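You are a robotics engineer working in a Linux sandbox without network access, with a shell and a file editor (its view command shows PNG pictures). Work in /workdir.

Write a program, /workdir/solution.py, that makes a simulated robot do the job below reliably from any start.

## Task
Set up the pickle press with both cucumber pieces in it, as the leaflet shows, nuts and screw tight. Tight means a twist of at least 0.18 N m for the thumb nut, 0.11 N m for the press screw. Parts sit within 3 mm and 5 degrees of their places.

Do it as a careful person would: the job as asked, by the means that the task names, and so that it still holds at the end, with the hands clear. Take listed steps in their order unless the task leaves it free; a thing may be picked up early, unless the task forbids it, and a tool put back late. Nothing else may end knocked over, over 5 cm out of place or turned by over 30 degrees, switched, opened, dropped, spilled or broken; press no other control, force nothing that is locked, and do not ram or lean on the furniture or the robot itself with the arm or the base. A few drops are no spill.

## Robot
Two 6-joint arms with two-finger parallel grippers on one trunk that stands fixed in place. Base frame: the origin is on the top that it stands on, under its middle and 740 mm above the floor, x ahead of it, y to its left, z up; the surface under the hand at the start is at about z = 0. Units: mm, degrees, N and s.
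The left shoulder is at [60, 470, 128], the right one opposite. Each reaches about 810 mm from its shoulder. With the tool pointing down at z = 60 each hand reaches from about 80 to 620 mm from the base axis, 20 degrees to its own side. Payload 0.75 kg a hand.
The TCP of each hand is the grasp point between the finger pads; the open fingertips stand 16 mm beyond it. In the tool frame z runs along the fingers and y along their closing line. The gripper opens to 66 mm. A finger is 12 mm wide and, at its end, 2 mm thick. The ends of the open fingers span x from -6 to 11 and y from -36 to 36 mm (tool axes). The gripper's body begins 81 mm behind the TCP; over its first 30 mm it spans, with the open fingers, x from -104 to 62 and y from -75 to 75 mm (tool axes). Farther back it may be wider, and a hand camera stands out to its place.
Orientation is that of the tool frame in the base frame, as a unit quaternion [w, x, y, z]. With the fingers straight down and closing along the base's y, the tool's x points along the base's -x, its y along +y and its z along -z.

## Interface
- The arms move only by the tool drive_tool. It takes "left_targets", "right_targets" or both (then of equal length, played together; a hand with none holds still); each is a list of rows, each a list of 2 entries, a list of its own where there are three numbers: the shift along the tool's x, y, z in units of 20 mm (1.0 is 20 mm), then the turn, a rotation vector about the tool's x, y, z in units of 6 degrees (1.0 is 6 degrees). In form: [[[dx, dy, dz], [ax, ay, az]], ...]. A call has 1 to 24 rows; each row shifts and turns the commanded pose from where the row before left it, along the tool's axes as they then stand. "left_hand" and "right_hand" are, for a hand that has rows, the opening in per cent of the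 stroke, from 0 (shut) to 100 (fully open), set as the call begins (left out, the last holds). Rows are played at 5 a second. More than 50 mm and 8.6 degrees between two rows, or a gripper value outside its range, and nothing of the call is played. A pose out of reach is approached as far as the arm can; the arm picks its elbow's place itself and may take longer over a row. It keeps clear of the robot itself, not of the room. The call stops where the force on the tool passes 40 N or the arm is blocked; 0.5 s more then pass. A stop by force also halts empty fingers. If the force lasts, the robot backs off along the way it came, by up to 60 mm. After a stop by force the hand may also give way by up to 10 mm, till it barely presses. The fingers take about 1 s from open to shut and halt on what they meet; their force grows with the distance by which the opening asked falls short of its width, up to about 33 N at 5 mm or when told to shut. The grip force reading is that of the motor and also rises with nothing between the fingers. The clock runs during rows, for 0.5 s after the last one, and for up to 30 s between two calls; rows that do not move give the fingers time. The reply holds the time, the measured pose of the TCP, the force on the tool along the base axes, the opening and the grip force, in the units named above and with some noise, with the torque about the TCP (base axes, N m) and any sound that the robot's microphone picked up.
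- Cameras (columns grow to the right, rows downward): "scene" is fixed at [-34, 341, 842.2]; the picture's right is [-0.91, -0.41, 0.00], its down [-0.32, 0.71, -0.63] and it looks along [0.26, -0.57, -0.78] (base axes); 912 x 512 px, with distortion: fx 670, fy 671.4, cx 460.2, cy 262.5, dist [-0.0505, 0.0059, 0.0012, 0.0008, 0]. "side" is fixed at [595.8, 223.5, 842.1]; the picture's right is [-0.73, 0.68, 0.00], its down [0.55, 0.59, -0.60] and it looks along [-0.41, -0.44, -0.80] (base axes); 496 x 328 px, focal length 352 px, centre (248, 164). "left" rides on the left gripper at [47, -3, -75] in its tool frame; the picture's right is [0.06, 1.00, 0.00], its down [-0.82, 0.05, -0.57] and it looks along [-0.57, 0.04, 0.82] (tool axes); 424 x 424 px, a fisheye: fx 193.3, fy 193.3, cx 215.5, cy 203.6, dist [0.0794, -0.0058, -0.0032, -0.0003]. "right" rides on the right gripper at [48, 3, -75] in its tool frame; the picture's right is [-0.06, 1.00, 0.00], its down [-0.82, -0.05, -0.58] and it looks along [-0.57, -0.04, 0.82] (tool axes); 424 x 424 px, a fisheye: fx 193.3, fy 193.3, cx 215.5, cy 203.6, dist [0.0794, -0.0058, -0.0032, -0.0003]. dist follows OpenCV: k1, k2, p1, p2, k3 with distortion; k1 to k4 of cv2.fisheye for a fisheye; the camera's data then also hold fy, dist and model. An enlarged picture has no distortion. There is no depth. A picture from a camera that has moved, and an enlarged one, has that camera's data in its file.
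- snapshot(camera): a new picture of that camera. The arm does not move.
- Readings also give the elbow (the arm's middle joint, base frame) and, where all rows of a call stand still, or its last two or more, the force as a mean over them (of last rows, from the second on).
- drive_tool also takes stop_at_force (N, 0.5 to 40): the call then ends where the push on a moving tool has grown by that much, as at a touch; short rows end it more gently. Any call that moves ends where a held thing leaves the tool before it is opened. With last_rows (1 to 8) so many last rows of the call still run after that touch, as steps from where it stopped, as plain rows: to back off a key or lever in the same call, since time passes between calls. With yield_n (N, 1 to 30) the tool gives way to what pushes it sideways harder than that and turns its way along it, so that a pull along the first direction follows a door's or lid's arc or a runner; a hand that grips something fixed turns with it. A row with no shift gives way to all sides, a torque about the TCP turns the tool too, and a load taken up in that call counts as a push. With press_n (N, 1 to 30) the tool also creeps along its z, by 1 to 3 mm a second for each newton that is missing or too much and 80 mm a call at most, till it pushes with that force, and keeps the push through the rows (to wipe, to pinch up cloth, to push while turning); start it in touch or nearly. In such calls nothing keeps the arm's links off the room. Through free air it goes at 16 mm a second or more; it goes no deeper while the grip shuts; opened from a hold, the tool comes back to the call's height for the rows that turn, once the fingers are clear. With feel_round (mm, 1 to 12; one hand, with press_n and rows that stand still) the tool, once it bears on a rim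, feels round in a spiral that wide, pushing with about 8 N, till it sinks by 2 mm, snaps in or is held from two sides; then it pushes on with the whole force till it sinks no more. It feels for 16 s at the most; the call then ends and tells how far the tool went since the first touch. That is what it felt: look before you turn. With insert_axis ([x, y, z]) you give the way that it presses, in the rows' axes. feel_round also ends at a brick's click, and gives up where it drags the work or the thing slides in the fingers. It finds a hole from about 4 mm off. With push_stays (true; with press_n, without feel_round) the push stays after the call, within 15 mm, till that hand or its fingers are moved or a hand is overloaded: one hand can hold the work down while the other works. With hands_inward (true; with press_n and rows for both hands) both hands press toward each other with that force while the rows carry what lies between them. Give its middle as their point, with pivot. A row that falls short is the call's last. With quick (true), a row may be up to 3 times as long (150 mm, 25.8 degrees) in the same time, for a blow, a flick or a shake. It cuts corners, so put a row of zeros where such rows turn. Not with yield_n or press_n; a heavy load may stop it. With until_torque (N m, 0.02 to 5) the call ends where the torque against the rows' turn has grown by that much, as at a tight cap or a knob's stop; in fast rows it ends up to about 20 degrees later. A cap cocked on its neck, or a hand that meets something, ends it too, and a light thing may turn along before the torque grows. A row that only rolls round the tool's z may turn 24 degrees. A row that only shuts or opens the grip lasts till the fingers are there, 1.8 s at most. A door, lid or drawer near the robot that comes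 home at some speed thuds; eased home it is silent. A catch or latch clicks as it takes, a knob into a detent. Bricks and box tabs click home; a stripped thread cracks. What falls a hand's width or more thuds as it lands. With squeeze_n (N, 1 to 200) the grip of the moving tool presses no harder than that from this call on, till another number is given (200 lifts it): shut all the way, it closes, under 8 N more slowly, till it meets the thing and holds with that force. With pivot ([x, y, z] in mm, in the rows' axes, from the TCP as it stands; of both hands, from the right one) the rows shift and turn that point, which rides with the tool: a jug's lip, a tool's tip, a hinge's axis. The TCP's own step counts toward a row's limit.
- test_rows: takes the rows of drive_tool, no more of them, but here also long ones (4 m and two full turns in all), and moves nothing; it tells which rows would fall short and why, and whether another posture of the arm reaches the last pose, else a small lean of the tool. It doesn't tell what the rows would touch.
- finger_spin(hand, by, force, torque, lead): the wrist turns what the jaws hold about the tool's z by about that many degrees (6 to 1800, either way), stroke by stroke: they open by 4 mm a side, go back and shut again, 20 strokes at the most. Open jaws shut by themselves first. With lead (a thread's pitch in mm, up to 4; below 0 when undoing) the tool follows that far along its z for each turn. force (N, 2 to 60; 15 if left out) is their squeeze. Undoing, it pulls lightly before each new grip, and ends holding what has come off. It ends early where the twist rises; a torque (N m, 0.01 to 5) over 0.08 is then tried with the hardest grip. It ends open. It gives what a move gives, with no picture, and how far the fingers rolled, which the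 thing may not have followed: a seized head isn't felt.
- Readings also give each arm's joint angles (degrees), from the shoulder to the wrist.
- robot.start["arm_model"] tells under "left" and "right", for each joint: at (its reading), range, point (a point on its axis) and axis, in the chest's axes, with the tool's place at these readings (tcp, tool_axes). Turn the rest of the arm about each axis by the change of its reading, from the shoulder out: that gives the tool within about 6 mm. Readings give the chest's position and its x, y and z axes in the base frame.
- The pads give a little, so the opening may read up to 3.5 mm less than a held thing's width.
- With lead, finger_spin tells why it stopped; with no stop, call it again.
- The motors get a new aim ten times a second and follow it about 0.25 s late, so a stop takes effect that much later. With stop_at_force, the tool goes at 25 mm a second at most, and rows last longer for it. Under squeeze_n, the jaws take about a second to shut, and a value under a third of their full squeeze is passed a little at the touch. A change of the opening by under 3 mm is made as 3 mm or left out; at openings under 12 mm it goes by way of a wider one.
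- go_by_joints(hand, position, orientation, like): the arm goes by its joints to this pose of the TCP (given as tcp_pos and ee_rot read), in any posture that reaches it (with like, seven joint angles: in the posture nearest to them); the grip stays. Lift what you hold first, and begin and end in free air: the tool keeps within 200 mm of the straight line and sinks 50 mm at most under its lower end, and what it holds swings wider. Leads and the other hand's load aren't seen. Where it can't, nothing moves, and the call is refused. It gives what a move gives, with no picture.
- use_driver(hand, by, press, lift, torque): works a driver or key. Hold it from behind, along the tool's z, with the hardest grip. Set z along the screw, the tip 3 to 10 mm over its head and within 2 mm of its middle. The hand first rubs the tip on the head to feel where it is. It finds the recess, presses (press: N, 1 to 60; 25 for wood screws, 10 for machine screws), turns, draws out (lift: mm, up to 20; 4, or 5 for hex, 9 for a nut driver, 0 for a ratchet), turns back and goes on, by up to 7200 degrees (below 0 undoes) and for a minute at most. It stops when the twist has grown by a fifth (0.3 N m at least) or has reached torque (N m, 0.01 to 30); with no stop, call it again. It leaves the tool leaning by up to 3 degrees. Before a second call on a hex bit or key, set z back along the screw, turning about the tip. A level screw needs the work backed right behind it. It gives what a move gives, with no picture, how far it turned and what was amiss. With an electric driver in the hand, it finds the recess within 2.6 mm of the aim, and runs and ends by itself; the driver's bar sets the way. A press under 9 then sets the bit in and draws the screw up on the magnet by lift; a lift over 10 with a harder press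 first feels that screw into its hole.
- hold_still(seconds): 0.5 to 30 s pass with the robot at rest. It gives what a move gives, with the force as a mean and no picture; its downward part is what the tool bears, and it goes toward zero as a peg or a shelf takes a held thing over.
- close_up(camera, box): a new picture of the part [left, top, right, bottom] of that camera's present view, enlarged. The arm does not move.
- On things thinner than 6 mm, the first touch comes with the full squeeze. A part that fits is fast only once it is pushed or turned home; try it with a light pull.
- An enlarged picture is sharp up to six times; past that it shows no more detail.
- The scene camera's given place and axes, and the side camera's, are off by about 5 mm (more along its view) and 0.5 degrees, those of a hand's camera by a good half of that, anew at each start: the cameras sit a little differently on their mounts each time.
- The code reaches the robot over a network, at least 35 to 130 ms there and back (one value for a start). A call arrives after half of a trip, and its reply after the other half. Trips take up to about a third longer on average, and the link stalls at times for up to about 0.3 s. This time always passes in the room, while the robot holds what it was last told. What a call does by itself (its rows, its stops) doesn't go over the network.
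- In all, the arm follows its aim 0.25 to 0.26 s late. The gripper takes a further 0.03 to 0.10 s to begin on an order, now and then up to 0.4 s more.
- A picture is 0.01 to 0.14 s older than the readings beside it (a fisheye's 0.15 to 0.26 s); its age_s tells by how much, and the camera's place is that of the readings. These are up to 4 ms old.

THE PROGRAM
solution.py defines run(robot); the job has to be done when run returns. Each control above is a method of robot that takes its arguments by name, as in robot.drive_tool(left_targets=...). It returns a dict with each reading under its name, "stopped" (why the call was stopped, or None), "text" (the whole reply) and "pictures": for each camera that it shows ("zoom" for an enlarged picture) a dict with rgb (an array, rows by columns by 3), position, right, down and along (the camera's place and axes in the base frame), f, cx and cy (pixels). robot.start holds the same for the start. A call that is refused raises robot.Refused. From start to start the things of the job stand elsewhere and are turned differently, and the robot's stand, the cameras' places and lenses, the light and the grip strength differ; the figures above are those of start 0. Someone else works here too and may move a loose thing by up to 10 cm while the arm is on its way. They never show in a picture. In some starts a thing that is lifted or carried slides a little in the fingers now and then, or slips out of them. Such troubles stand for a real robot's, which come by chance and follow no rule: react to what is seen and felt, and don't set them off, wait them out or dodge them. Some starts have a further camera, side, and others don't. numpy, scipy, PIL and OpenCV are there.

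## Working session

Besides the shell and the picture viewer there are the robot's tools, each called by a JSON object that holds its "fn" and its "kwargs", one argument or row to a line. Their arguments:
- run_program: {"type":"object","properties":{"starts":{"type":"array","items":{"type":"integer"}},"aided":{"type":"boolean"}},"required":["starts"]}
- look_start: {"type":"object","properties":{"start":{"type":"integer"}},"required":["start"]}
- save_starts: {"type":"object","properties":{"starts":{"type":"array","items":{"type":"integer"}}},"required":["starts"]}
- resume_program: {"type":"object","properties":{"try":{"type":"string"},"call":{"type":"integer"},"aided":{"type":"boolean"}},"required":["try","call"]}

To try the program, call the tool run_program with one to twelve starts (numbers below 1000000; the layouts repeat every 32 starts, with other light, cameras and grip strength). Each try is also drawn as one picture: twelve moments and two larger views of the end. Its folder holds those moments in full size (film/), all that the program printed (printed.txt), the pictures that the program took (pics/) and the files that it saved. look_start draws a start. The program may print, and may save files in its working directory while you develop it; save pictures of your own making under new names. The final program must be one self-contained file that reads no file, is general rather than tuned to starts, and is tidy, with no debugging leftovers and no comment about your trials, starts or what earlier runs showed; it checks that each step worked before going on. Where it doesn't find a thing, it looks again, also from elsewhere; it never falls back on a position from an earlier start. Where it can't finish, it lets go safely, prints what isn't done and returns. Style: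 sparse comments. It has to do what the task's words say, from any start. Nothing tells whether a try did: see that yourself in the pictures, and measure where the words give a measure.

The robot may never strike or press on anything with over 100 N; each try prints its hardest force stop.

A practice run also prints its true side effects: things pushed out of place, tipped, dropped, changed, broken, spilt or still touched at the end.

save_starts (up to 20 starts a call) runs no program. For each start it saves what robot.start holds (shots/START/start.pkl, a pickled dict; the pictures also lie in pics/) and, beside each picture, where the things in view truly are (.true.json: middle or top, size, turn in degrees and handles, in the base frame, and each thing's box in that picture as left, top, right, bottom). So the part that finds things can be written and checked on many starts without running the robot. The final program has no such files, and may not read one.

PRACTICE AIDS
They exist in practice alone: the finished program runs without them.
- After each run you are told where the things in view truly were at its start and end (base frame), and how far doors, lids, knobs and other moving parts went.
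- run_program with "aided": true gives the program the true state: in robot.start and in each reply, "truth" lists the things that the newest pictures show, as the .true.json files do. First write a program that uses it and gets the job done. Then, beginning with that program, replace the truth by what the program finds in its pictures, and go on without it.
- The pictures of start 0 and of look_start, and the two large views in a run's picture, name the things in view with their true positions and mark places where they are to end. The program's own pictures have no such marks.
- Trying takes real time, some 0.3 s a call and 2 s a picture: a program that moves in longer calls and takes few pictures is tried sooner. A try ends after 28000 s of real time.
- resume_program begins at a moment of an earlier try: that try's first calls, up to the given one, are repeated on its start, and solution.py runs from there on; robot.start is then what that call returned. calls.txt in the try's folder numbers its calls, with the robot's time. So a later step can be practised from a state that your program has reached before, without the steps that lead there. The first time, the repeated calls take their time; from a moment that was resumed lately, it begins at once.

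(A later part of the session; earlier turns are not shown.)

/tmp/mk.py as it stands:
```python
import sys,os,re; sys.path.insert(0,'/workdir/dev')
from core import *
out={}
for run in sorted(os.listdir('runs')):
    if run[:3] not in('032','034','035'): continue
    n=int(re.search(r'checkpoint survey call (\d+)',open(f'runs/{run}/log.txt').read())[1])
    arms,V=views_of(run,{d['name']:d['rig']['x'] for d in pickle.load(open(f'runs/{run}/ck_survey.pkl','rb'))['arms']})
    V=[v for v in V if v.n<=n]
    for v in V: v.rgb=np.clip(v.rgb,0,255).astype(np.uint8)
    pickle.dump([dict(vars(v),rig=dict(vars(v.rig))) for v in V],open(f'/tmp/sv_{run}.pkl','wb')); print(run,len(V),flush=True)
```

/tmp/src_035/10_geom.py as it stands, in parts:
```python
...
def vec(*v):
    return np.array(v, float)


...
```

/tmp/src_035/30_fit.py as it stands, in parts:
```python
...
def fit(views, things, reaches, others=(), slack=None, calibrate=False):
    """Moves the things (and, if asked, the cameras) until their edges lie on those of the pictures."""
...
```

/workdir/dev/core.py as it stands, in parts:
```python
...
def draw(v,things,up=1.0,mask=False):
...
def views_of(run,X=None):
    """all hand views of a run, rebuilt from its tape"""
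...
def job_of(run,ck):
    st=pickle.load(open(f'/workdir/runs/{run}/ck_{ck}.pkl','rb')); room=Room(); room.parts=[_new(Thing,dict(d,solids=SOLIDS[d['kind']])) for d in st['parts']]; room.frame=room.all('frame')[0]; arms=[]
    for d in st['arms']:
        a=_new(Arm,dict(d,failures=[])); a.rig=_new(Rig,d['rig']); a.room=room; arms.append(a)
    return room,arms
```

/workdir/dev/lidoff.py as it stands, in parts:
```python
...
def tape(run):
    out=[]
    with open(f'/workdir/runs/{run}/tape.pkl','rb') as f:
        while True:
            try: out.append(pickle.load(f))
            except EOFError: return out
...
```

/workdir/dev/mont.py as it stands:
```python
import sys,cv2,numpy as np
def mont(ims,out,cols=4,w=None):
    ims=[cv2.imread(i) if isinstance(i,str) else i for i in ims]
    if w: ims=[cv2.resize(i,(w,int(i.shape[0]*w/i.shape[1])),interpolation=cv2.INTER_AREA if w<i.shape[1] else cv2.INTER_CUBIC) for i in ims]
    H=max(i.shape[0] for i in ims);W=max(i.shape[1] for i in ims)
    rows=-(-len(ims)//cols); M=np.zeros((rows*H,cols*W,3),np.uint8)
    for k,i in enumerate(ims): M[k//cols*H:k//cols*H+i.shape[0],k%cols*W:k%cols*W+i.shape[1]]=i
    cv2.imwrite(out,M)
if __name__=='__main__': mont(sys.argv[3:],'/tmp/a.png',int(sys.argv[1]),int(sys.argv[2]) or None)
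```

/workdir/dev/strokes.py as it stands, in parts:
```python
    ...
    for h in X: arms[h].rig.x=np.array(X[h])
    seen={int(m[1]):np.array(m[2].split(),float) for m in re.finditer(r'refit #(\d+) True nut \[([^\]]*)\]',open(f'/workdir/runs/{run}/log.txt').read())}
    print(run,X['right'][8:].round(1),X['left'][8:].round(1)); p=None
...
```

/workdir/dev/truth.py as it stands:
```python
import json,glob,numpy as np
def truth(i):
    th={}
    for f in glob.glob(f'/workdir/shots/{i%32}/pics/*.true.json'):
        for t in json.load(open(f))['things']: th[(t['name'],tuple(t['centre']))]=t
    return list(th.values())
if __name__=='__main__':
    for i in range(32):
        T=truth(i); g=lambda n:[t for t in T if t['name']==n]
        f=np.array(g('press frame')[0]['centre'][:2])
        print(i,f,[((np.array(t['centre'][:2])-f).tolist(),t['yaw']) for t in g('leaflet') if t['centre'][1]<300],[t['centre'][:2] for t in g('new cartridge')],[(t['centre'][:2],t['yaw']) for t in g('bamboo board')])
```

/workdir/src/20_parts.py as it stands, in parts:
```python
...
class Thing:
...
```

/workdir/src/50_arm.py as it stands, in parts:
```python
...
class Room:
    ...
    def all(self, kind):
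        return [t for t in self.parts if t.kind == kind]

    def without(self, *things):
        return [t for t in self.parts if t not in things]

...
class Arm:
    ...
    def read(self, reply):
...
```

```bash
cd /workdir && cat dev/lidoff.py && ls && ls tries 2>/dev/null | tail -5; cat dev/hooks.py; cat dev/build.py; cat dev/brief.sh; cat dev/calls.py
```

```text
import sys,pickle,numpy as np
def tape(run):
    out=[]
    with open(f'/workdir/runs/{run}/tape.pkl','rb') as f:
        while True:
            try: out.append(pickle.load(f))
            except EOFError: return out
for run in sys.argv[1:]:
    out=[]; last=None; t=0
    for n,(name,k,r) in enumerate([x for x in tape(run) if 'refused' not in x[2]]):
        t=r.get('time',t); tr=r.get('truth'); tr=tr if isinstance(tr,list) else (tr or {}).get('things',[]); d={x['name']:x for x in tr}
        if 'drop lid' in d and 'enamel dish' in d and abs(d['drop lid']['centre'][2]-71)<2:
            a=np.radians(d['enamel dish']['yaw']); v=np.subtract(d['drop lid']['centre'],d['enamel dish']['centre'])[:2]
            out.append((t,v@(np.cos(a),np.sin(a)),v@(-np.sin(a),np.cos(a)),(d['drop lid']['yaw']-d['enamel dish']['yaw']+90)%180-90))
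    if out:
        o=np.array(out); print(run,' | '.join('t%.0f %.1f %.1f %.1f°'%tuple(c.mean(0)) for c in np.array_split(o,5) if len(c)),'| end',o[-3:].mean(0)[1:].round(1))
dev
pics
runs
shots
solution.py
src
start0
# development only: logging, recording, checkpoints
import pickle, sys, time, traceback, copyreg, types
np.set_printoptions(precision=2,suppress=True,linewidth=200)
_log=open('log.txt','w'); _T=[0.0]; _TR=[]
def log(*a): print(f'[{_T[0]:6.1f}]',*a,file=_log,flush=True)
class Tape:
    def __init__(s,robot): s.r=robot; s.start=robot.start; s.Refused=robot.Refused; s.n=0; s.f=open('tape.pkl','wb'); s.put('start',{},robot.start)
    def put(s,name,k,r):
        r=dict(r); r['pictures']={c:dict(p,rgb=cv2.imencode('.png',np.asarray(p['rgb']))[1]) for c,p in (r.get('pictures') or {}).items()}
        pickle.dump((name,k,r),s.f); s.f.flush()
    def __getattr__(s,name):
        if name.startswith('__'): raise AttributeError(name)
        def call(**k):
            try: r=getattr(s.r,name)(**k)
            except s.Refused as e: log('REFUSED',name,e); s.put(name,k,dict(refused=str(e))); raise
            s.n+=1; _T[0]=r.get('time',_T[0]) or _T[0]; s.put(name,k,r)
            if r.get('truth'): _TR[:]=r['truth'] if isinstance(r['truth'],list) else r['truth']['things']
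            if r.get('stopped'): log('STOPPED',name,r['stopped'])
            odd=[l for l in r['text'].splitlines() if not l.startswith(('left_','right_','chest','time','hardest press','stops so far','stopped in','left joints allow','right joints allow'))]
            if odd and name not in('snapshot','close_up'): log('  >',name,s.n,'|',' / '.join(odd))
            return r
        return call
_fr=open('friction.txt','w')
_play=Arm.play
def play(s,legs,*a,**k):
    q0=s.q; r=_play(s,legs,*a,**k)
    print(s.name,int(k.get('learn',True) and r and s.aim_known),int(bool(s.held)),*np.r_[q0,legs[-1][-1],s.aim,s.q,s.way,s.force].round(3),file=_fr,flush=True)
    return r
Arm.play=play
_settle=Arm.settle
def settle(s,T,tol,*a,**k):
    tip=k.get('tip',vec(0,0,16)); e=s.miss(T,tip)[0]; n=s.robot.n; r=_settle(s,T,tol,*a,**k)
    if s.robot.n>n: log('  settle',e[:3],'->',s.miss(T,tip)[0],s.robot.n-n,r)
    return r
Arm.settle=settle
def wrap(cls,name,say):
    f=getattr(cls,name) if cls else globals()[name]
    def g(*a,**k):
        try: r=f(*a,**k)
        except Exception as e: log('!!',name,type(e).__name__,e,traceback.extract_tb(e.__traceback__)[-1].lineno); raise
        m=say(r,*a,**k)
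        if m is not None: log(m)
        return r
    if cls: setattr(cls,name,staticmethod(g) if isinstance(cls.__dict__.get(name),staticmethod) else g)
    else: globals()[name]=g
def _p(t): return f"{t.kind} {t.p} h{heading(t.T[:3,2 if t.kind in('cucumber','screw') else 0]):.1f} t{tilt(t.T):.1f} s{t.support:.2f}/{t.seen}"+_tr(t)
def _tr(t):
    c=[x for x in _TR if t.kind in x['name'] and (t.kind!='screw' or 'stand' not in x['name'])]
    if not c: return ''
    x=min(c,key=lambda x:norm(x['centre']-t.p)); return f" TRUE {x['centre']} {x.get('yaw')} {x.get('tilt','')}"
wrap(None,'plan',lambda m,arms,room,t,*a:f'PLAN {t.kind} {t.p} {m.arm.name} final={m.final} cost {m.cost:.1f} lean {180-tilt(t.T@m.grip.G):.0f} G {m.grip.G[:3,3]} goal {m.goal[:3,3]} tilt {tilt(t.T):.0f}>{tilt(m.goal):.0f}' if m.arm else 'PLAN none')
wrap(Handler,'drag',lambda r,s,t:f'  DRAG #{s.robot.n} {_p(t)}')
wrap(Handler,'refit',lambda r,s,v,t,*a,**k:f'  refit #{s.robot.n} {r} {_p(t)}')
wrap(Handler,'spot',lambda r,s,t,*a:f'  spot #{s.robot.n} {r} {_p(t)}')
wrap(Handler,'pick',lambda r,s,arm,t,g:f'  picked #{s.robot.n} w {arm.width} off {between(inv(g.G),inv(arm.grasp))}')
wrap(Handler,'inspect',lambda r,s,arm,g:f'  inspect #{s.robot.n} w {arm.width} off {between(inv(g.G),inv(arm.grasp))} {_p(arm.held)}')
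wrap(Handler,'lower',lambda r,s,arm,goal,*a,**k:f'  lower #{s.robot.n} {between(goal,arm.held.T)} F {arm.force}')
wrap(Handler,'check',lambda r,s,*a,**k:f'  check #{s.robot.n} {r}')
def checkpoint(job,name):
    pickle.dump({a.name:a.rig.x for a in job.arms},open('rigs.pkl','wb'))
    parts=job.room.parts; job.arms[0].drive([STILL])
    st=dict(parts=[dict(vars(t)) for t in parts],placed=[parts.index(t) for t in job.placed],n=job.robot.n,
        arms=[{k:(dict(vars(v)) if k=='rig' else parts.index(v) if k=='held' and v else v) for k,v in vars(a).items() if k not in('robot','room','grip')} for a in job.arms])
    pickle.dump(st,open(f'ck_{name}.pkl','wb')); log('== checkpoint',name,'call',job.robot.n)
def restore(robot,path):
    st=pickle.load(open(path,'rb')); _T[0]=robot.start['time']; new=lambda c,d:(lambda o:(vars(o).update(d),o)[1])(c.__new__(c))
    job=Job.__new__(Job); job.robot=robot; job.room=room=Room(); job.views=[]; job.guide=None; room.parts=[new(Thing,dict(d,solids=SOLIDS[d['kind']])) for d in st['parts']]; room.frame=room.all('frame')[0]
    job.placed=[room.parts[i] for i in st['placed']]; job.arms=[]; robot.n=st['n']
    for d in st['arms']:
        a=new(Arm,dict(d,failures=[])); a.rig=new(Rig,d['rig']); a.robot=robot; a.room=room; job.arms.append(a)
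        if a.held is not None: a.held=room.parts[a.held]
    pickle.dump({a.name:a.rig.x for a in job.arms},open('rigs.pkl','wb')); open('base.txt','w').write(f'{DEV[1]} {robot.n}')
    return job
wrap(Arm,'sink',lambda r,s,T,tip=vec(0,0,16),*a:f'  sink {r} {s.miss(T,tip)[0][:3]} F {s.force}')
wrap(Handler,'witness',lambda r,s,arm,v:f'  witness #{s.robot.n} off {between(inv(arm.grip.G),inv(arm.grasp))} {_p(arm.held)}')
wrap(Turner,'tighten',lambda r,s,arm,t:f'  TIGHTEN #{arm.robot.n} {r} q5 {arm.q[5]:.0f} M {arm.twist} lag {arm.aim[5]-arm.q[5]:.2f} w {arm.width}')
wrap(Turner,'stroke',lambda r,s,arm,t:f'  stroke {r} {arm.T[:3,3]} q5 {arm.q[5]:.0f} M {arm.twist} w {arm.width} F {arm.force}')
wrap(Handler,'find_frame',lambda r,s,arm:f'  FIND_FRAME #{s.robot.n} {_p(s.room.frame)}')
exec(compile(open('/workdir/dev/trial.py').read(),'trial','exec'))
import glob,sys
s=''.join(open(f).read() for f in sorted(glob.glob('/workdir/src/*.py')))
if len(sys.argv)<2 or sys.argv[1]!='final':
    s+='\n\nDEV = %r\nexec(compile(open("/workdir/dev/hooks.py").read(), "hooks", "exec"))\n'%(sys.argv[1:],)
compile(s,'solution.py','exec'); open('/workdir/solution.py','w').write(s); print(len(s.splitlines()),'lines')
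#!/bin/bash
# brief.sh RUN [from time] [to time] [pattern]
awk -v a=${2:-0} -v b=${3:-99999} '{t=substr($0,2,6)+0; if (substr($0,1,1)!="[" || (t>=a && t<=b)) print}' /workdir/runs/$1/log.txt | grep -E "${4:-PLAN|==|STOPPED|!!| > |check #|lower #|REFUSED|spot|Error|File|wall}" | grep -v "| stops so far[^/]*$" | sed 's/  */ /g; s/\[ /[/g' | cut -c1-200
# calls.py RUN FROM TO [name of a thing for its truth]
import sys; sys.path.insert(0,'/workdir/dev')
from core import *
run,a,b=sys.argv[1],int(sys.argv[2]),int(sys.argv[3]); want=sys.argv[4] if len(sys.argv)>4 else 'frame'
import os; n0=int(open(f'/workdir/runs/{run}/base.txt').read().split()[1]) if os.path.exists(f'/workdir/runs/{run}/base.txt') else 0
for n,(name,k,r) in enumerate([x for x in tape(run) if 'refused' not in x[2]],n0):
    if a<=n<=b:
        h=next((h for h in('left','right') if h+'_targets' in k or k.get('hand')==h),None)
        tr=r.get('truth'); tr=tr if isinstance(tr,list) else (tr or {}).get('things',[])
        t=[(np.int32(x['centre']).tolist(),int(x['yaw'])) for x in tr if want in x['name']]
        if h:
            rows=np.array(k.get(h+'_targets',[STILL]),float); T=tp(r,h)
            print(n,r['time'],len(rows),'roll',int(rows[:,1,2].sum()*6),{a[-4:]:round(b,1) for a,b in k.items() if isinstance(b,(int,float))},r[h+'_tcp_pos'],'lean %.0f'%(180-tilt(T)),'q',[r[h+'_joint angles'][i] for i in(1,3,6)],'w',r[h+'_gripper_width'],'F',r[h+'_force'],*t)
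        else: print(n,name,*t)
```

```bash
cd /workdir && cat dev/trial.py; cat dev/ed.py; cat dev/core.py
```

```text
STEPS=['survey','seat_dish','load_cucumbers','lay_lid','fit_yoke','tighten_nuts','tighten_screw']
def run(robot):
    """DEV = [last step] or [last step, run to resume, checkpoint]; last step 'x' runs dev/x.py"""
    t0=time.time(); robot=Tape(robot); steps=STEPS[:STEPS.index(DEV[0])+1] if DEV and DEV[0]!='x' else STEPS
    if len(DEV)>3:
        def far(o):
            st=pickle.load(open(f'/workdir/runs/{o[0]}/ck_{o[1]}.pkl','rb'))['arms']
            return sum(norm(vec(*d['reply'][d['name']+'_tcp_pos'])-robot.start[d['name']+'_tcp_pos']) for d in st)
        DEV[1:]=min(zip(DEV[1::2],DEV[2::2]),key=far); log('resumed',DEV); steps=STEPS[:min(7,STEPS.index(DEV[2])+2)] if DEV[0]=='survey' else steps
    if len(DEV)>1: job=restore(robot,f'/workdir/runs/{DEV[1]}/ck_{DEV[2]}.pkl'); steps=steps[STEPS.index(DEV[2])+1:]
    else: job=Job(robot)
    try:
        if DEV and DEV[0]=='x': exec(compile(open('/workdir/dev/x.py').read(),'x','exec'),dict(globals(),job=job,robot=robot)); steps=[]
        for name in steps:
            getattr(job,name)()
            if name=='survey':
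                for a in job.arms: log(a.name,a.rig.x)
                for t in job.room.parts: log(_p(t),round(float(t.score),2))
            checkpoint(job,name)
        for a in job.arms: job.park(a)
    except Exception: log(traceback.format_exc())
    log('wall',round(time.time()-t0))
def sub(p,*pairs):
    p='/workdir/'+p; s=open(p).read()
    for a,b in pairs:
        assert s.count(a)==1,(p,a,s.count(a))
        s=s.replace(a,b)
    open(p,'w').write(s)
def cut(p,a,b,new):
    """replace from the start of a up to the start of b (b None: to the end)"""
    p='/workdir/'+p; s=open(p).read(); assert s.count(a)==1,(p,a,s.count(a)); i=s.index(a); j=s.index(b,i) if b else len(s)
    open(p,'w').write(s[:i]+new+s[j:])
import glob,pickle,sys,time
sys.path.insert(0,'/workdir/dev')
for _f in sorted(glob.glob('/workdir/src/*.py')): exec(compile(open(_f).read(),_f,'exec'))
from mont import mont
from truth import truth
np.set_printoptions(precision=2,suppress=True,linewidth=170)
SHO={'left':vec(60,470,128),'right':vec(60,-470,128)}
def tp(r,h): q=r[h+'_ee_rot']; return pose(r[h+'_tcp_pos'],Rotation.from_quat([*q[1:],q[0]]).as_matrix())
def load(run,rigs=None):
    d=pickle.load(open(f'/workdir/runs/{run}/rec.pkl','rb'))
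    rigs=rigs or {h:Rig(SHO[h],inv(tp(d['start'],h))@camera_pose(d['start']['pictures'][h])) for h in SHO}
    V=[]
    for r in d['rec']:
        h=r['cam']; v=View(r['pic'],rigs[h],joints(SHO[h],tp(r['read'],h)),r['read'][h+'_gripper_width']) if h in SHO else View(r['pic'])
        v.tag=r['tag']; v.cam=h; v.zoom=r['box'] is not None; V.append(v)
    return rigs,V
NAMES={'enamel dish':'dish','cucumber piece':'cucumber','drop lid':'lid','yoke bar':'yoke','thumb nut':'nut','press screw':'screw','bamboo board':'board','screw stand':'stand','press frame':'frame'}
def true_things(i):
    out=[]
    for t in truth(i):
        k=NAMES.get(t['name']); c=t['centre']
        if k=='cucumber': out.append(Thing(k,flat(*c,t['yaw'])@turn(y=90)))
        elif k=='screw': out.append(Thing(k,flat(*c,t['yaw'])@turn(y=-90)@shift(z=20)))
        elif k: out.append(Thing(k,flat(c[0],c[1],0,t['yaw'])))
    return out
def draw(v,things,up=1.0,mask=False):
    im=cv2.resize(np.clip(v.rgb,0,255).astype(np.uint8)[...,::-1],None,fx=up,fy=up,interpolation=cv2.INTER_CUBIC)
    for t in things:
        for g in t.edges(v.origin):
            if len(g[0]):
                for u in v.project(apply(t.T,g[0])):
                    if abs(u).max()<3000: cv2.circle(im,(int(((u[0]+.5)*up-.5)*8),int(((u[1]+.5)*up-.5)*8)),7,(255,0,255),-1,cv2.LINE_AA,3)
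    if mask:
        m=cv2.resize(v.mask,im.shape[1::-1],interpolation=cv2.INTER_NEAREST); cv2.drawContours(im,cv2.findContours(m,cv2.RETR_LIST,cv2.CHAIN_APPROX_NONE)[0],-1,(0,255,255),1)
    return im
def report(matches):
    import collections; D=collections.defaultdict(list)
    for m in matches:
        r=-misses(m)/m['scale']
        for k in set(m['group']): s=(m['group']==k); D[(m['thing'].kind,k)].append((r[s&m['found']],s.sum()))
    for k in sorted(D):
        r=np.concatenate([x[0] for x in D[k]]); n=sum(x[1] for x in D[k])
        if len(r): print(k[0],int(k[1]),f'{len(r)}/{n} out {np.median(r):.2f} mad {np.median(abs(r-np.median(r))):.2f}')
def tape(run):
    out=[]
    with open(f'/workdir/runs/{run}/tape.pkl','rb') as f:
        while True:
            try: out.append(pickle.load(f))
            except EOFError: return out
def views_of(run,X=None):
    """all hand views of a run, rebuilt from its tape"""
    Tp=tape(run); dec=lambda p:dict(p,rgb=cv2.imdecode(p['rgb'],1))
    import os; root,n0=run,0
    while os.path.exists(f'/workdir/runs/{root}/base.txt'):
        root,n=open(f'/workdir/runs/{root}/base.txt').read().split(); n0=n0 or int(n)
    s0=pickle.load(open(f'/workdir/runs/{root}/tape.pkl','rb'))[2]
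    class R: start=dict(s0,pictures={c:dec(p) for c,p in s0['pictures'].items()})
    arms={h:Arm(R,h,Room()) for h in SHO}; V=[]
    if X is None:
        try: X=pickle.load(open(f'/workdir/runs/{run}/rigs.pkl','rb'))
        except FileNotFoundError: X={}
    for h in X: arms[h].rig.x=np.array(X[h])
    for h in arms: arms[h].read(Tp[0][2])
    for n,(name,k,r) in enumerate([x for x in Tp[1:] if 'refused' not in x[2]],1+n0):
        if 'right_tcp_pos' in r:
            for h in arms:
                if h+'_targets' in k or k.get('hand')==h: arms[h].read(r)
        if name in('snapshot','close_up') and 'pictures' in r:
            h=k['camera']; p=dec(list(r['pictures'].values())[0]); a=arms.get(h)
            v=View(p,a.rig,a.q,a.width,a.gain if name=='close_up' else None) if a else View(p)
            if a: a.gain=v.gain
            v.n,v.cam,v.zoom=n,h,name=='close_up'; V.append(v)
    return arms,V
class Replay:
    """hands back a run's replies in order"""
    class Refused(Exception): pass
    def __init__(s,run):
        s.T=tape(run); s.n=0; s.start=s.dec(s.T[0][2])
    def dec(s,r): return dict(r,pictures={c:dict(p,rgb=cv2.imdecode(p['rgb'],1)) for c,p in r['pictures'].items()})
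    def __getattr__(s,name):
        def call(**k):
            s.n+=1
            while name!='drive_tool' and s.T[s.n][0]=='drive_tool': s.n+=1
            if name=='drive_tool' and s.T[s.n][0]!=name: s.n-=1; return s.last
            assert s.T[s.n][0]==name,(s.n,name,s.T[s.n][0]); r=s.dec(s.T[s.n][2])
            if name=='drive_tool': s.last=r
            return r
        return call
def pt(t): return f"{t.kind} {t.p} h{heading(t.T[:3,2 if t.kind in('cucumber','screw') else 0]):.1f} t{tilt(t.T):.1f} s{t.support:.2f}/{t.seen}"
def survey_views(run):
    """the views of a run's survey (saved by /tmp/mk.py) and the parts that it found"""
    new=lambda c,d:(lambda o:(vars(o).update(d),o)[1])(c.__new__(c))
    V=[new(View,dict(d,rgb=np.float32(d['rgb']),rig=new(Rig,d['rig']))) for d in pickle.load(open(f'/tmp/sv_{run}.pkl','rb'))]
    P=[new(Thing,dict(d,solids=SOLIDS[d['kind']])) for d in pickle.load(open(f'/workdir/runs/{run}/ck_survey.pkl','rb'))['parts']]
    return V,P
_new=lambda c,d:(lambda o:(vars(o).update(d),o)[1])(c.__new__(c))
def job_of(run,ck):
    st=pickle.load(open(f'/workdir/runs/{run}/ck_{ck}.pkl','rb')); room=Room(); room.parts=[_new(Thing,dict(d,solids=SOLIDS[d['kind']])) for d in st['parts']]; room.frame=room.all('frame')[0]; arms=[]
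    for d in st['arms']:
        a=_new(Arm,dict(d,failures=[])); a.rig=_new(Rig,d['rig']); a.room=room; arms.append(a)
    return room,arms
```

```bash
cd /workdir && ls runs | tail -30 | tr '\n' ' '; python3 dev/lidoff.py $(ls runs | grep -E '^03[89]_')
```

```text
034_start73 034_start74 034_start75 035_start76 035_start77 035_start78 035_start79 035_start80 035_start81 035_start82 035_start83 035_start84 035_start85 035_start86 035_start87 036_start79 037_start84 038_start78 039_start88 039_start89 039_start90 039_start91 039_start92 039_start93 039_start94 039_start95 039_start96 039_start97 039_start98 039_start99 038_start78 t683 0.0 0.0 0.0° | t727 -0.0 0.5 0.0° | t761 -0.1 1.0 0.0° | t798 -0.1 1.0 0.0° | t829 -0.1 1.0 0.0° | end [-0.1  1.   0. ]
039_start88 t329 -0.5 -1.9 0.0° | t444 -0.6 -1.1 0.5° | t556 -0.9 -0.5 0.5° | t676 -1.2 -0.8 0.0° | t794 -0.7 -0.2 0.0° | end [0. 0. 0.]
039_start89 t304 -1.0 -0.2 2.0° | t410 -1.0 -0.6 1.6° | t512 -0.9 -0.6 1.6° | t610 -1.0 -1.0 2.0° | t712 -1.0 -0.3 2.0° | end [-1. -0.  2.]
039_start90 t305 0.0 1.0 0.0° | t410 -0.5 1.0 -0.4° | t500 -0.4 1.0 -0.7° | t608 -0.9 1.1 -0.0° | t709 -0.9 1.1 0.0° | end [-0.9  1.1  0. ]
039_start91 t301 1.0 2.0 0.0° | t412 1.0 2.2 0.0° | t510 1.0 2.2 0.0° | t623 1.1 3.0 0.0° | t731 1.1 2.9 0.0° | end [1.1 3.  0. ]
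039_start92 t436 1.0 1.8 0.3° | t550 1.0 1.4 0.3° | t651 1.2 1.6 0.3° | t763 1.9 2.0 0.9° | t878 1.1 2.0 0.0° | end [1.1 2.  0. ]
039_start93 t271 0.0 0.0 1.0° | t363 0.2 -0.4 0.6° | t461 0.7 -0.2 0.5° | t560 -0.0 -0.1 0.6° | t649 0.0 0.0 0.9° | end [0. 0. 1.]
039_start94 t319 0.0 0.0 1.0° | t420 -0.7 -0.5 0.4° | t511 -0.7 -0.4 0.6° | t616 -0.1 -0.8 0.1° | t711 -0.7 -1.0 0.0° | end [-1. -1.  0.]
039_start95 t301 1.0 0.0 0.0° | t408 1.0 0.6 0.6° | t509 1.0 1.0 0.2° | t612 1.0 0.1 0.1° | t716 1.0 1.0 1.0° | end [1. 1. 1.]
039_start96 t279 -1.0 2.0 -1.0° | t378 -1.1 2.1 -0.3° | t470 -1.1 2.2 -0.3° | t569 -1.0 2.0 -0.8° | t659 -1.0 2.0 -1.0° | end [-1.  2. -1.]
039_start97 t330 -1.0 1.0 0.0° | t445 -1.1 1.0 0.4° | t537 -1.0 1.0 0.7° | t646 -1.1 1.0 0.7° | t754 -1.0 1.0 0.8° | end [-1.1  0.9  1. ]
039_start99 t325 0.0 2.0 0.0° | t432 0.0 1.8 0.8° | t529 0.0 1.6 0.5° | t645 -0.1 2.0 0.0° | t753 0.0 1.2 0.0° | end [0. 1. 0.]
```

```bash
cd /workdir && for r in $(ls runs | grep -E '^03[89]_'); do a=$(grep -n '== checkpoint load_cuc' runs/$r/log.txt | cut -d: -f1); b=$(grep -n '== checkpoint lay_lid' runs/$r/log.txt | cut -d: -f1); [ -n "$b" ] && { echo "$r"; sed -n "${a},${b}p" runs/$r/log.txt | grep -E "lower #|check #" | cut -c1-150; }; done
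```

```text
039_start88
[ 279.0]   lower #149 [-0.98  0.64 -0.05  0.09  0.31  0.3 ] F [ 1.6  3.9 12.3]
[ 283.3]   check #154 [-0.18  0.38 -0.03  0.29 -0.01  0.12]
039_start89
[ 262.3]   lower #136 [-0.64 -0.69  0.69  0.07  0.05 -0.16] F [4.5 4.1 0.9]
[ 267.1]   check #141 [-0.59 -1.13 -0.02  0.14 -0.18  1.72]
039_start90
[ 264.3]   lower #141 [ 0.3  -0.86  0.2   0.22 -0.01 -0.09] F [4.9 5.  1.1]
[ 268.6]   check #146 [ 0.18 -0.03 -0.43  0.03  0.12 -0.04]
039_start91
[ 257.1]   lower #138 [-0.28  1.02  0.85 -0.1   0.01 -0.26] F [-0.2  1.9  2. ]
[ 261.5]   check #143 [-0.88  0.86 -0.52  0.1   0.01  0.1 ]
039_start92
[ 388.6]   lower #192 [-0.25  1.03  1.35 -0.14 -0.08  0.34] F [4.2 5.7 1.7]
[ 393.3]   check #197 [-0.54  1.21  0.39 -0.08 -0.33  0.46]
039_start93
[ 234.8]   lower #128 [-0.61  0.64 -0.6  -0.3   0.4   0.01] F [ 2.8  1.4 11.2]
[ 239.1]   check #133 [-0.33  0.59 -0.36  0.13 -0.01  0.2 ]
039_start94
[ 280.2]   lower #153 [-1.13  0.76 -0.27 -0.28  0.16  0.24] F [ 0.1 -0.2  4.4]
[ 284.6]   check #158 [-2.02  1.05 -0.32 -0.06 -0.14  0.1 ]
039_start95
[ 260.4]   lower #140 [ 0.65 -0.78  0.48  0.1  -0.28 -0.24] F [5.8 5.9 2.3]
[ 264.7]   check #145 [ 0.91 -0.6   0.7  -0.06 -0.28 -0.1 ]
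039_start96
[ 238.6]   lower #128 [ 0.56 -0.28 -0.26 -0.01  0.02 -0.27] F [5.1 5.6 2.9]
[ 246.1]   check #135 [ 0.64 -0.42  0.04 -0.02 -0.01 -0.05]
039_start97
[ 282.1]   lower #145 [ 1.07 -0.03  0.18 -0.21  0.16 -0.06] F [3.1 6.5 0.2]
[ 286.4]   check #150 [ 0.67 -0.64 -0.19  0.09 -0.14  0.07]
039_start99
[ 279.6]   lower #144 [1.61 0.54 0.89 0.19 0.17 0.06] F [3.7 5.9 1.9]
[ 284.2]   check #149 [ 1.45  0.85 -0.19  0.47  0.02  0.22]
```

```bash
cd /workdir && cat > dev/offs.py <<'E'
import sys,pickle,numpy as np
from lidoff0 import tape
for run in sys.argv[1:]:
    out=[]; t=0
    for n,(name,k,r) in enumerate([x for x in tape(run) if 'refused' not in x[2]]):
        t=r.get('time',t); tr=r.get('truth'); tr=tr if isinstance(tr,list) else (tr or {}).get('things',[]); d={x['name']:x for x in tr}
        if all(k in d for k in('drop lid','enamel dish','press frame')) and abs(d['drop lid']['centre'][2]-71)<2:
            a=np.radians(d['press frame']['yaw']); R=np.array([(np.cos(a),np.sin(a)),(-np.sin(a),np.cos(a))]); c=lambda k:np.array(d[k]['centre'][:2],float)
            out.append(np.r_[R@(c('enamel dish')-c('press frame')),R@(c('drop lid')-c('enamel dish')),R@(c('drop lid')-c('press frame'))])
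    if out:
        o=np.array(out); f=lambda c:'dish %4.1f %4.1f lid/dish %4.1f %4.1f lid/frame %4.1f %4.1f'%tuple(c.mean(0))
        print(run,'first',f(o[:len(o)//3]),'| last',f(o[-len(o)//3:]))
E
sed -n '1,7p' dev/lidoff.py > dev/lidoff0.py; cd dev && python3 offs.py $(ls ../runs | grep -E '^03[59]_')
```

```text
035_start77 first dish -1.0 -0.0 lid/dish  0.9  1.2 lid/frame -0.1  1.2 | last dish -0.8 -0.1 lid/dish  0.2  1.5 lid/frame -0.7  1.4
035_start78 first dish  0.3  0.7 lid/dish -0.4 -0.7 lid/frame -0.0 -0.0 | last dish  0.6  0.7 lid/dish -0.3 -0.3 lid/frame  0.4  0.4
035_start79 first dish  1.0  1.0 lid/dish  1.0  1.0 lid/frame  2.0  2.0 | last dish  1.0  1.0 lid/dish  1.0  1.0 lid/frame  2.0  2.0
035_start80 first dish -0.9 -0.8 lid/dish  0.1  1.2 lid/frame -0.8  0.4 | last dish -0.7 -1.1 lid/dish  0.2  1.5 lid/frame -0.5  0.4
035_start81 first dish -1.0  0.9 lid/dish  2.5  0.1 lid/frame  1.5  1.0 | last dish -0.8  1.0 lid/dish  2.9  0.2 lid/frame  2.1  1.2
035_start82 first dish -0.0  0.3 lid/dish  1.2 -0.3 lid/frame  1.2  0.0 | last dish  0.2  0.2 lid/dish  1.6 -0.1 lid/frame  1.8  0.1
035_start83 first dish -0.3 -0.8 lid/dish -1.0  1.0 lid/frame -1.3  0.3 | last dish -0.5 -0.5 lid/dish -1.1  0.9 lid/frame -1.6  0.5
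035_start84 first dish  1.0 -0.3 lid/dish -1.7  1.5 lid/frame -0.7  1.2 | last dish  1.0 -0.3 lid/dish -1.7  1.5 lid/frame -0.7  1.2
035_start85 first dish -0.6  0.8 lid/dish -1.4 -0.7 lid/frame -2.0  0.1 | last dish -0.3  0.8 lid/dish -1.6 -0.4 lid/frame -2.0  0.4
035_start86 first dish -0.2  1.0 lid/dish -2.7 -0.1 lid/frame -3.0  0.9 | last dish  0.4  0.6 lid/dish -2.2 -0.0 lid/frame -1.8  0.5
035_start87 first dish -1.0  1.0 lid/dish  2.9 -2.1 lid/frame  1.9 -1.1 | last dish -0.8  0.9 lid/dish  2.8 -2.0 lid/frame  1.9 -1.1
039_start88 first dish  0.2  1.0 lid/dish -0.4 -1.6 lid/frame -0.2 -0.6 | last dish  0.3  1.0 lid/dish -0.9 -0.5 lid/frame -0.6  0.5
039_start89 first dish  1.0 -0.0 lid/dish  1.0  0.3 lid/frame  2.0  0.2 | last dish  1.0  0.0 lid/dish  1.0  0.6 lid/frame  2.0  0.6
039_start90 first dish -1.0  1.0 lid/dish  0.1 -1.0 lid/frame -0.9  0.0 | last dish -0.9  1.1 lid/dish  0.9 -1.1 lid/frame  0.0  0.0
039_start91 first dish -1.0  0.0 lid/dish -1.0 -2.1 lid/frame -2.0 -2.1 | last dish -0.3  0.4 lid/dish -1.1 -3.0 lid/frame -1.4 -2.5
039_start92 first dish -1.0  0.9 lid/dish -1.0 -1.7 lid/frame -2.0 -0.8 | last dish -0.6  1.0 lid/dish -1.4 -2.0 lid/frame -2.0 -0.9
039_start93 first dish -0.1  1.0 lid/dish -0.0 -0.2 lid/frame -0.1  0.8 | last dish  0.1  1.0 lid/dish  0.0  0.0 lid/frame  0.1  1.0
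039_start94 first dish -0.9 -0.8 lid/dish -0.2 -0.1 lid/frame -1.2 -0.9 | last dish -0.6 -0.0 lid/dish -0.4 -1.0 lid/frame -1.0 -1.0
039_start95 first dish  0.9  1.0 lid/dish  1.0  0.2 lid/frame  1.9  1.2 | last dish  0.8  1.0 lid/dish  1.0  0.6 lid/frame  1.8  1.6
039_start96 first dish -0.1  1.0 lid/dish  1.0 -2.0 lid/frame  1.0 -1.0 | last dish  0.0  0.9 lid/dish  1.0 -2.0 lid/frame  1.0 -1.1
039_start97 first dish  0.1  1.0 lid/dish -1.1  1.0 lid/frame -1.0  2.0 | last dish -0.0  1.0 lid/dish -1.0  1.0 lid/frame -1.1  2.0
039_start99 first dish -1.0  0.8 lid/dish  0.0  1.9 lid/frame -1.0  2.7 | last dish -1.0  1.0 lid/dish -0.0  1.5 lid/frame -1.0  2.5
```

```bash
cd /workdir && cat > /tmp/lid1.py <<'E'
import sys,re; sys.path.insert(0,'/workdir/dev')
from core import *
def tr(r):
    t=r.get('truth'); t=t if isinstance(t,list) else (t or {}).get('things',[]); return {x['name']:x for x in t}
for run in sys.argv[1:]:
    L=open(f'/workdir/runs/{run}/log.txt').read()
    if '== checkpoint lay_lid' not in L: continue
    seg=L[L.index('== checkpoint load_cuc'):L.index('== checkpoint lay_lid')]
    nchk=int(re.findall(r'check #(\d+)',seg)[-1]); nins=int(re.findall(r'inspect #(\d+)',seg)[-1])
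    arms,V=views_of(run); room,_=job_of(run,'lay_lid')
    dish,lid=room.all('dish')[0],room.all('lid')[0]
    vs=[v for v in V if v.n<=nchk][-2:]
    o=[]
    for n,(name,k,r) in enumerate([x for x in tape(run) if 'refused' not in x[2]]):
        d=tr(r)
        if n>=nchk and 'drop lid' in d and 'enamel dish' in d and len(o)<60: o.append(np.subtract(d['drop lid']['centre'],d['enamel dish']['centre'])[:2])
    res=[]
    for use in (vs[:1],vs[1:],vs):
        D=Thing('dish',dish.T,vec(3,3,.5,.3,.3,3)); Ld=Thing('lid',lid.T,vec(3,3,.5,.3,.3,3))
        fit(use,[D,Ld],(4,2,1.1),room.without(dish,lid)+[D,Ld]); res.append(f'{(Ld.p-D.p)[:2].round(1)} s{D.support:.2f}/{D.seen} {Ld.support:.2f}/{Ld.seen}')
    print(run,vs[0].cam,'true',np.mean(o,0).round(1),'model',(lid.p-dish.p)[:2].round(1),'|',' | '.join(res))
    if run==sys.argv[1]:
        hv=[v for v in V if v.n<=nins][-2:]
        cv2.imwrite('/tmp/a.png',np.hstack([cv2.resize(draw(v,[D,Ld]),(480,480)) for v in hv+vs]))
E
python3 /tmp/lid1.py 039_start91 $(ls runs | grep -E '^03[59]_' | grep -v 91)
```

```text
039_start91 right true [-2.  1.] model [-1.   0.7] | [-2.5  0.8] s1.00/92 1.00/114 | [-2.6  0.3] s1.00/92 0.95/108 | [-2.6  0.5] s1.00/184 0.97/222
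035_start77 right true [ 1. -1.] model [ 0.3 -0.1] | [ 1.3 -1.2] s1.00/86 0.95/106 | [3.1 0.2] s0.73/74 0.77/83 | [ 1.3 -1.2] s0.76/143 0.97/219
035_start78 right true [-1.  0.] model [ 0.3 -0.5] | [-0.   0.4] s1.00/97 1.00/114 | [-0.4 -0.1] s1.00/99 0.96/109 | [-0.3 -0.1] s1.00/196 0.98/223
035_start79 right true [ 1. -1.] model [ 0.  -0.8] | [ 0.9 -0.2] s1.00/95 1.00/110 | [ 0.5 -1.1] s1.00/91 0.95/105 | [ 0.7 -1. ] s1.00/186 0.97/215
035_start80 right true [1. 0.] model [1.3 1.1] | [ 1.6 -0.2] s1.00/97 0.99/113 | [ 1.1 -0.6] s1.00/99 0.96/109 | [ 1.2 -0.5] s0.99/195 0.97/221
035_start81 right true [ 0. -3.] model [ 1.4 -0.8] | [ 0.7 -1.7] s1.00/93 0.97/109 | [ 0.  -2.3] s0.95/92 0.86/85 | [ 0.1 -2.3] s0.98/187 0.94/181
035_start82 right true [-0.2 -1. ] model [-0.6 -0.5] | [-0.2 -0.8] s1.00/95 0.97/108 | [-0.5 -1.6] s0.99/90 1.00/111 | [-0.4 -1.5] s0.98/182 0.99/219
035_start83 right true [1. 1.] model [0.5 0.7] | [1.2 0.8] s0.99/94 1.00/110 | [0.7 0.4] s0.99/96 0.94/105 | [0.9 0.5] s0.99/191 0.97/215
035_start84 right true [1. 2.] model [0.5 1.9] | [1.4 2.4] s1.00/96 0.98/108 | [1.7 1.9] s1.00/96 0.96/108 | [1.6 1.9] s0.98/188 0.97/216
035_start85 right true [-0.8  1. ] model [-0.2  0.8] | [-0.1  1.2] s1.00/90 1.00/105 | [-0.1  0.8] s1.00/89 0.94/100 | [-0.1  0.9] s1.00/179 0.97/205
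035_start86 right true [0. 3.] model [0.9 0.6] | [0.3 2.8] s0.91/81 1.00/107 | [-0.   2.3] s0.85/77 1.00/108 | [0.1 2.3] s0.84/152 1.00/214
035_start87 right true [-2. -3.] model [-1.6 -1.4] | [-1.9 -2.3] s0.95/86 1.00/112 | [-2.7 -2.7] s0.99/95 0.99/86 | [-2.7 -2.7] s0.96/180 0.98/171
039_start88 right true [-2.  0.] model [-0.3  0.7] | [-1.4  0.9] s1.00/93 0.98/106 | [-1.6  0.6] s0.94/83 0.99/109 | [-1.5  0.8] s0.96/174 0.98/213
039_start89 right true [ 0.2 -1. ] model [-0.6 -1.3] | [ 0.2 -0.7] s1.00/92 0.96/102 | [ 0.1 -1.4] s1.00/91 0.94/102 | [ 0.2 -1.3] s1.00/183 0.96/205
039_start90 right true [-1.  0.] model [ 0.3 -0. ] | [-0.2 -0.4] s1.00/95 0.97/111 | [-0.4 -0.8] s0.98/89 0.97/111 | [-0.4 -0.7] s0.98/182 0.98/224
039_start92 right true [-1.8  1. ] model [-0.5  1.1] | [-0.9  1. ] s1.00/95 0.93/101 | [-1.8  0.4] s0.98/89 0.95/106 | [-1.5  0.5] s0.99/184 0.95/208
039_start93 right true [0. 0.] model [-0.1  0.5] | [ 0.5 -0.1] s0.98/93 1.00/114 | [ 0.2 -0.6] s0.98/96 0.99/113 | [ 0.4 -0.5] s0.96/186 0.98/224
039_start94 right true [0. 0.] model [-2.1  0.8] | [0.1 0.6] s0.97/90 0.84/72 | [-1.   0.2] s0.90/86 0.93/81 | [-0.5  0.2] s0.92/174 0.90/157
039_start95 right true [ 0. -1.] model [ 0.7 -0.4] | [ 0.3 -0.7] s1.00/98 0.99/113 | [ 0.1 -1.3] s1.00/96 1.00/114 | [ 0.2 -1.1] s1.00/193 1.00/228
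039_start96 right true [-2. -1.] model [ 0.6 -0.4] | [-2.  -1.5] s1.00/86 1.00/109 | [-0.5  0.1] s0.77/79 0.99/113 | [-2.  -1.5] s0.65/122 1.00/222
039_start97 right true [1. 1.] model [ 0.8 -0.5] | [1.  1.3] s1.00/96 1.00/110 | [0.5 1. ] s1.00/95 0.96/107 | [0.7 1.1] s0.99/188 0.98/218
039_start99 right true [2. 0.] model [1.6 0.8] | [ 1.9 -0. ] s1.00/91 1.00/110 | [ 1.7 -0.4] s1.00/87 0.94/105 | [ 1.8 -0.3] s1.00/179 0.95/211
```

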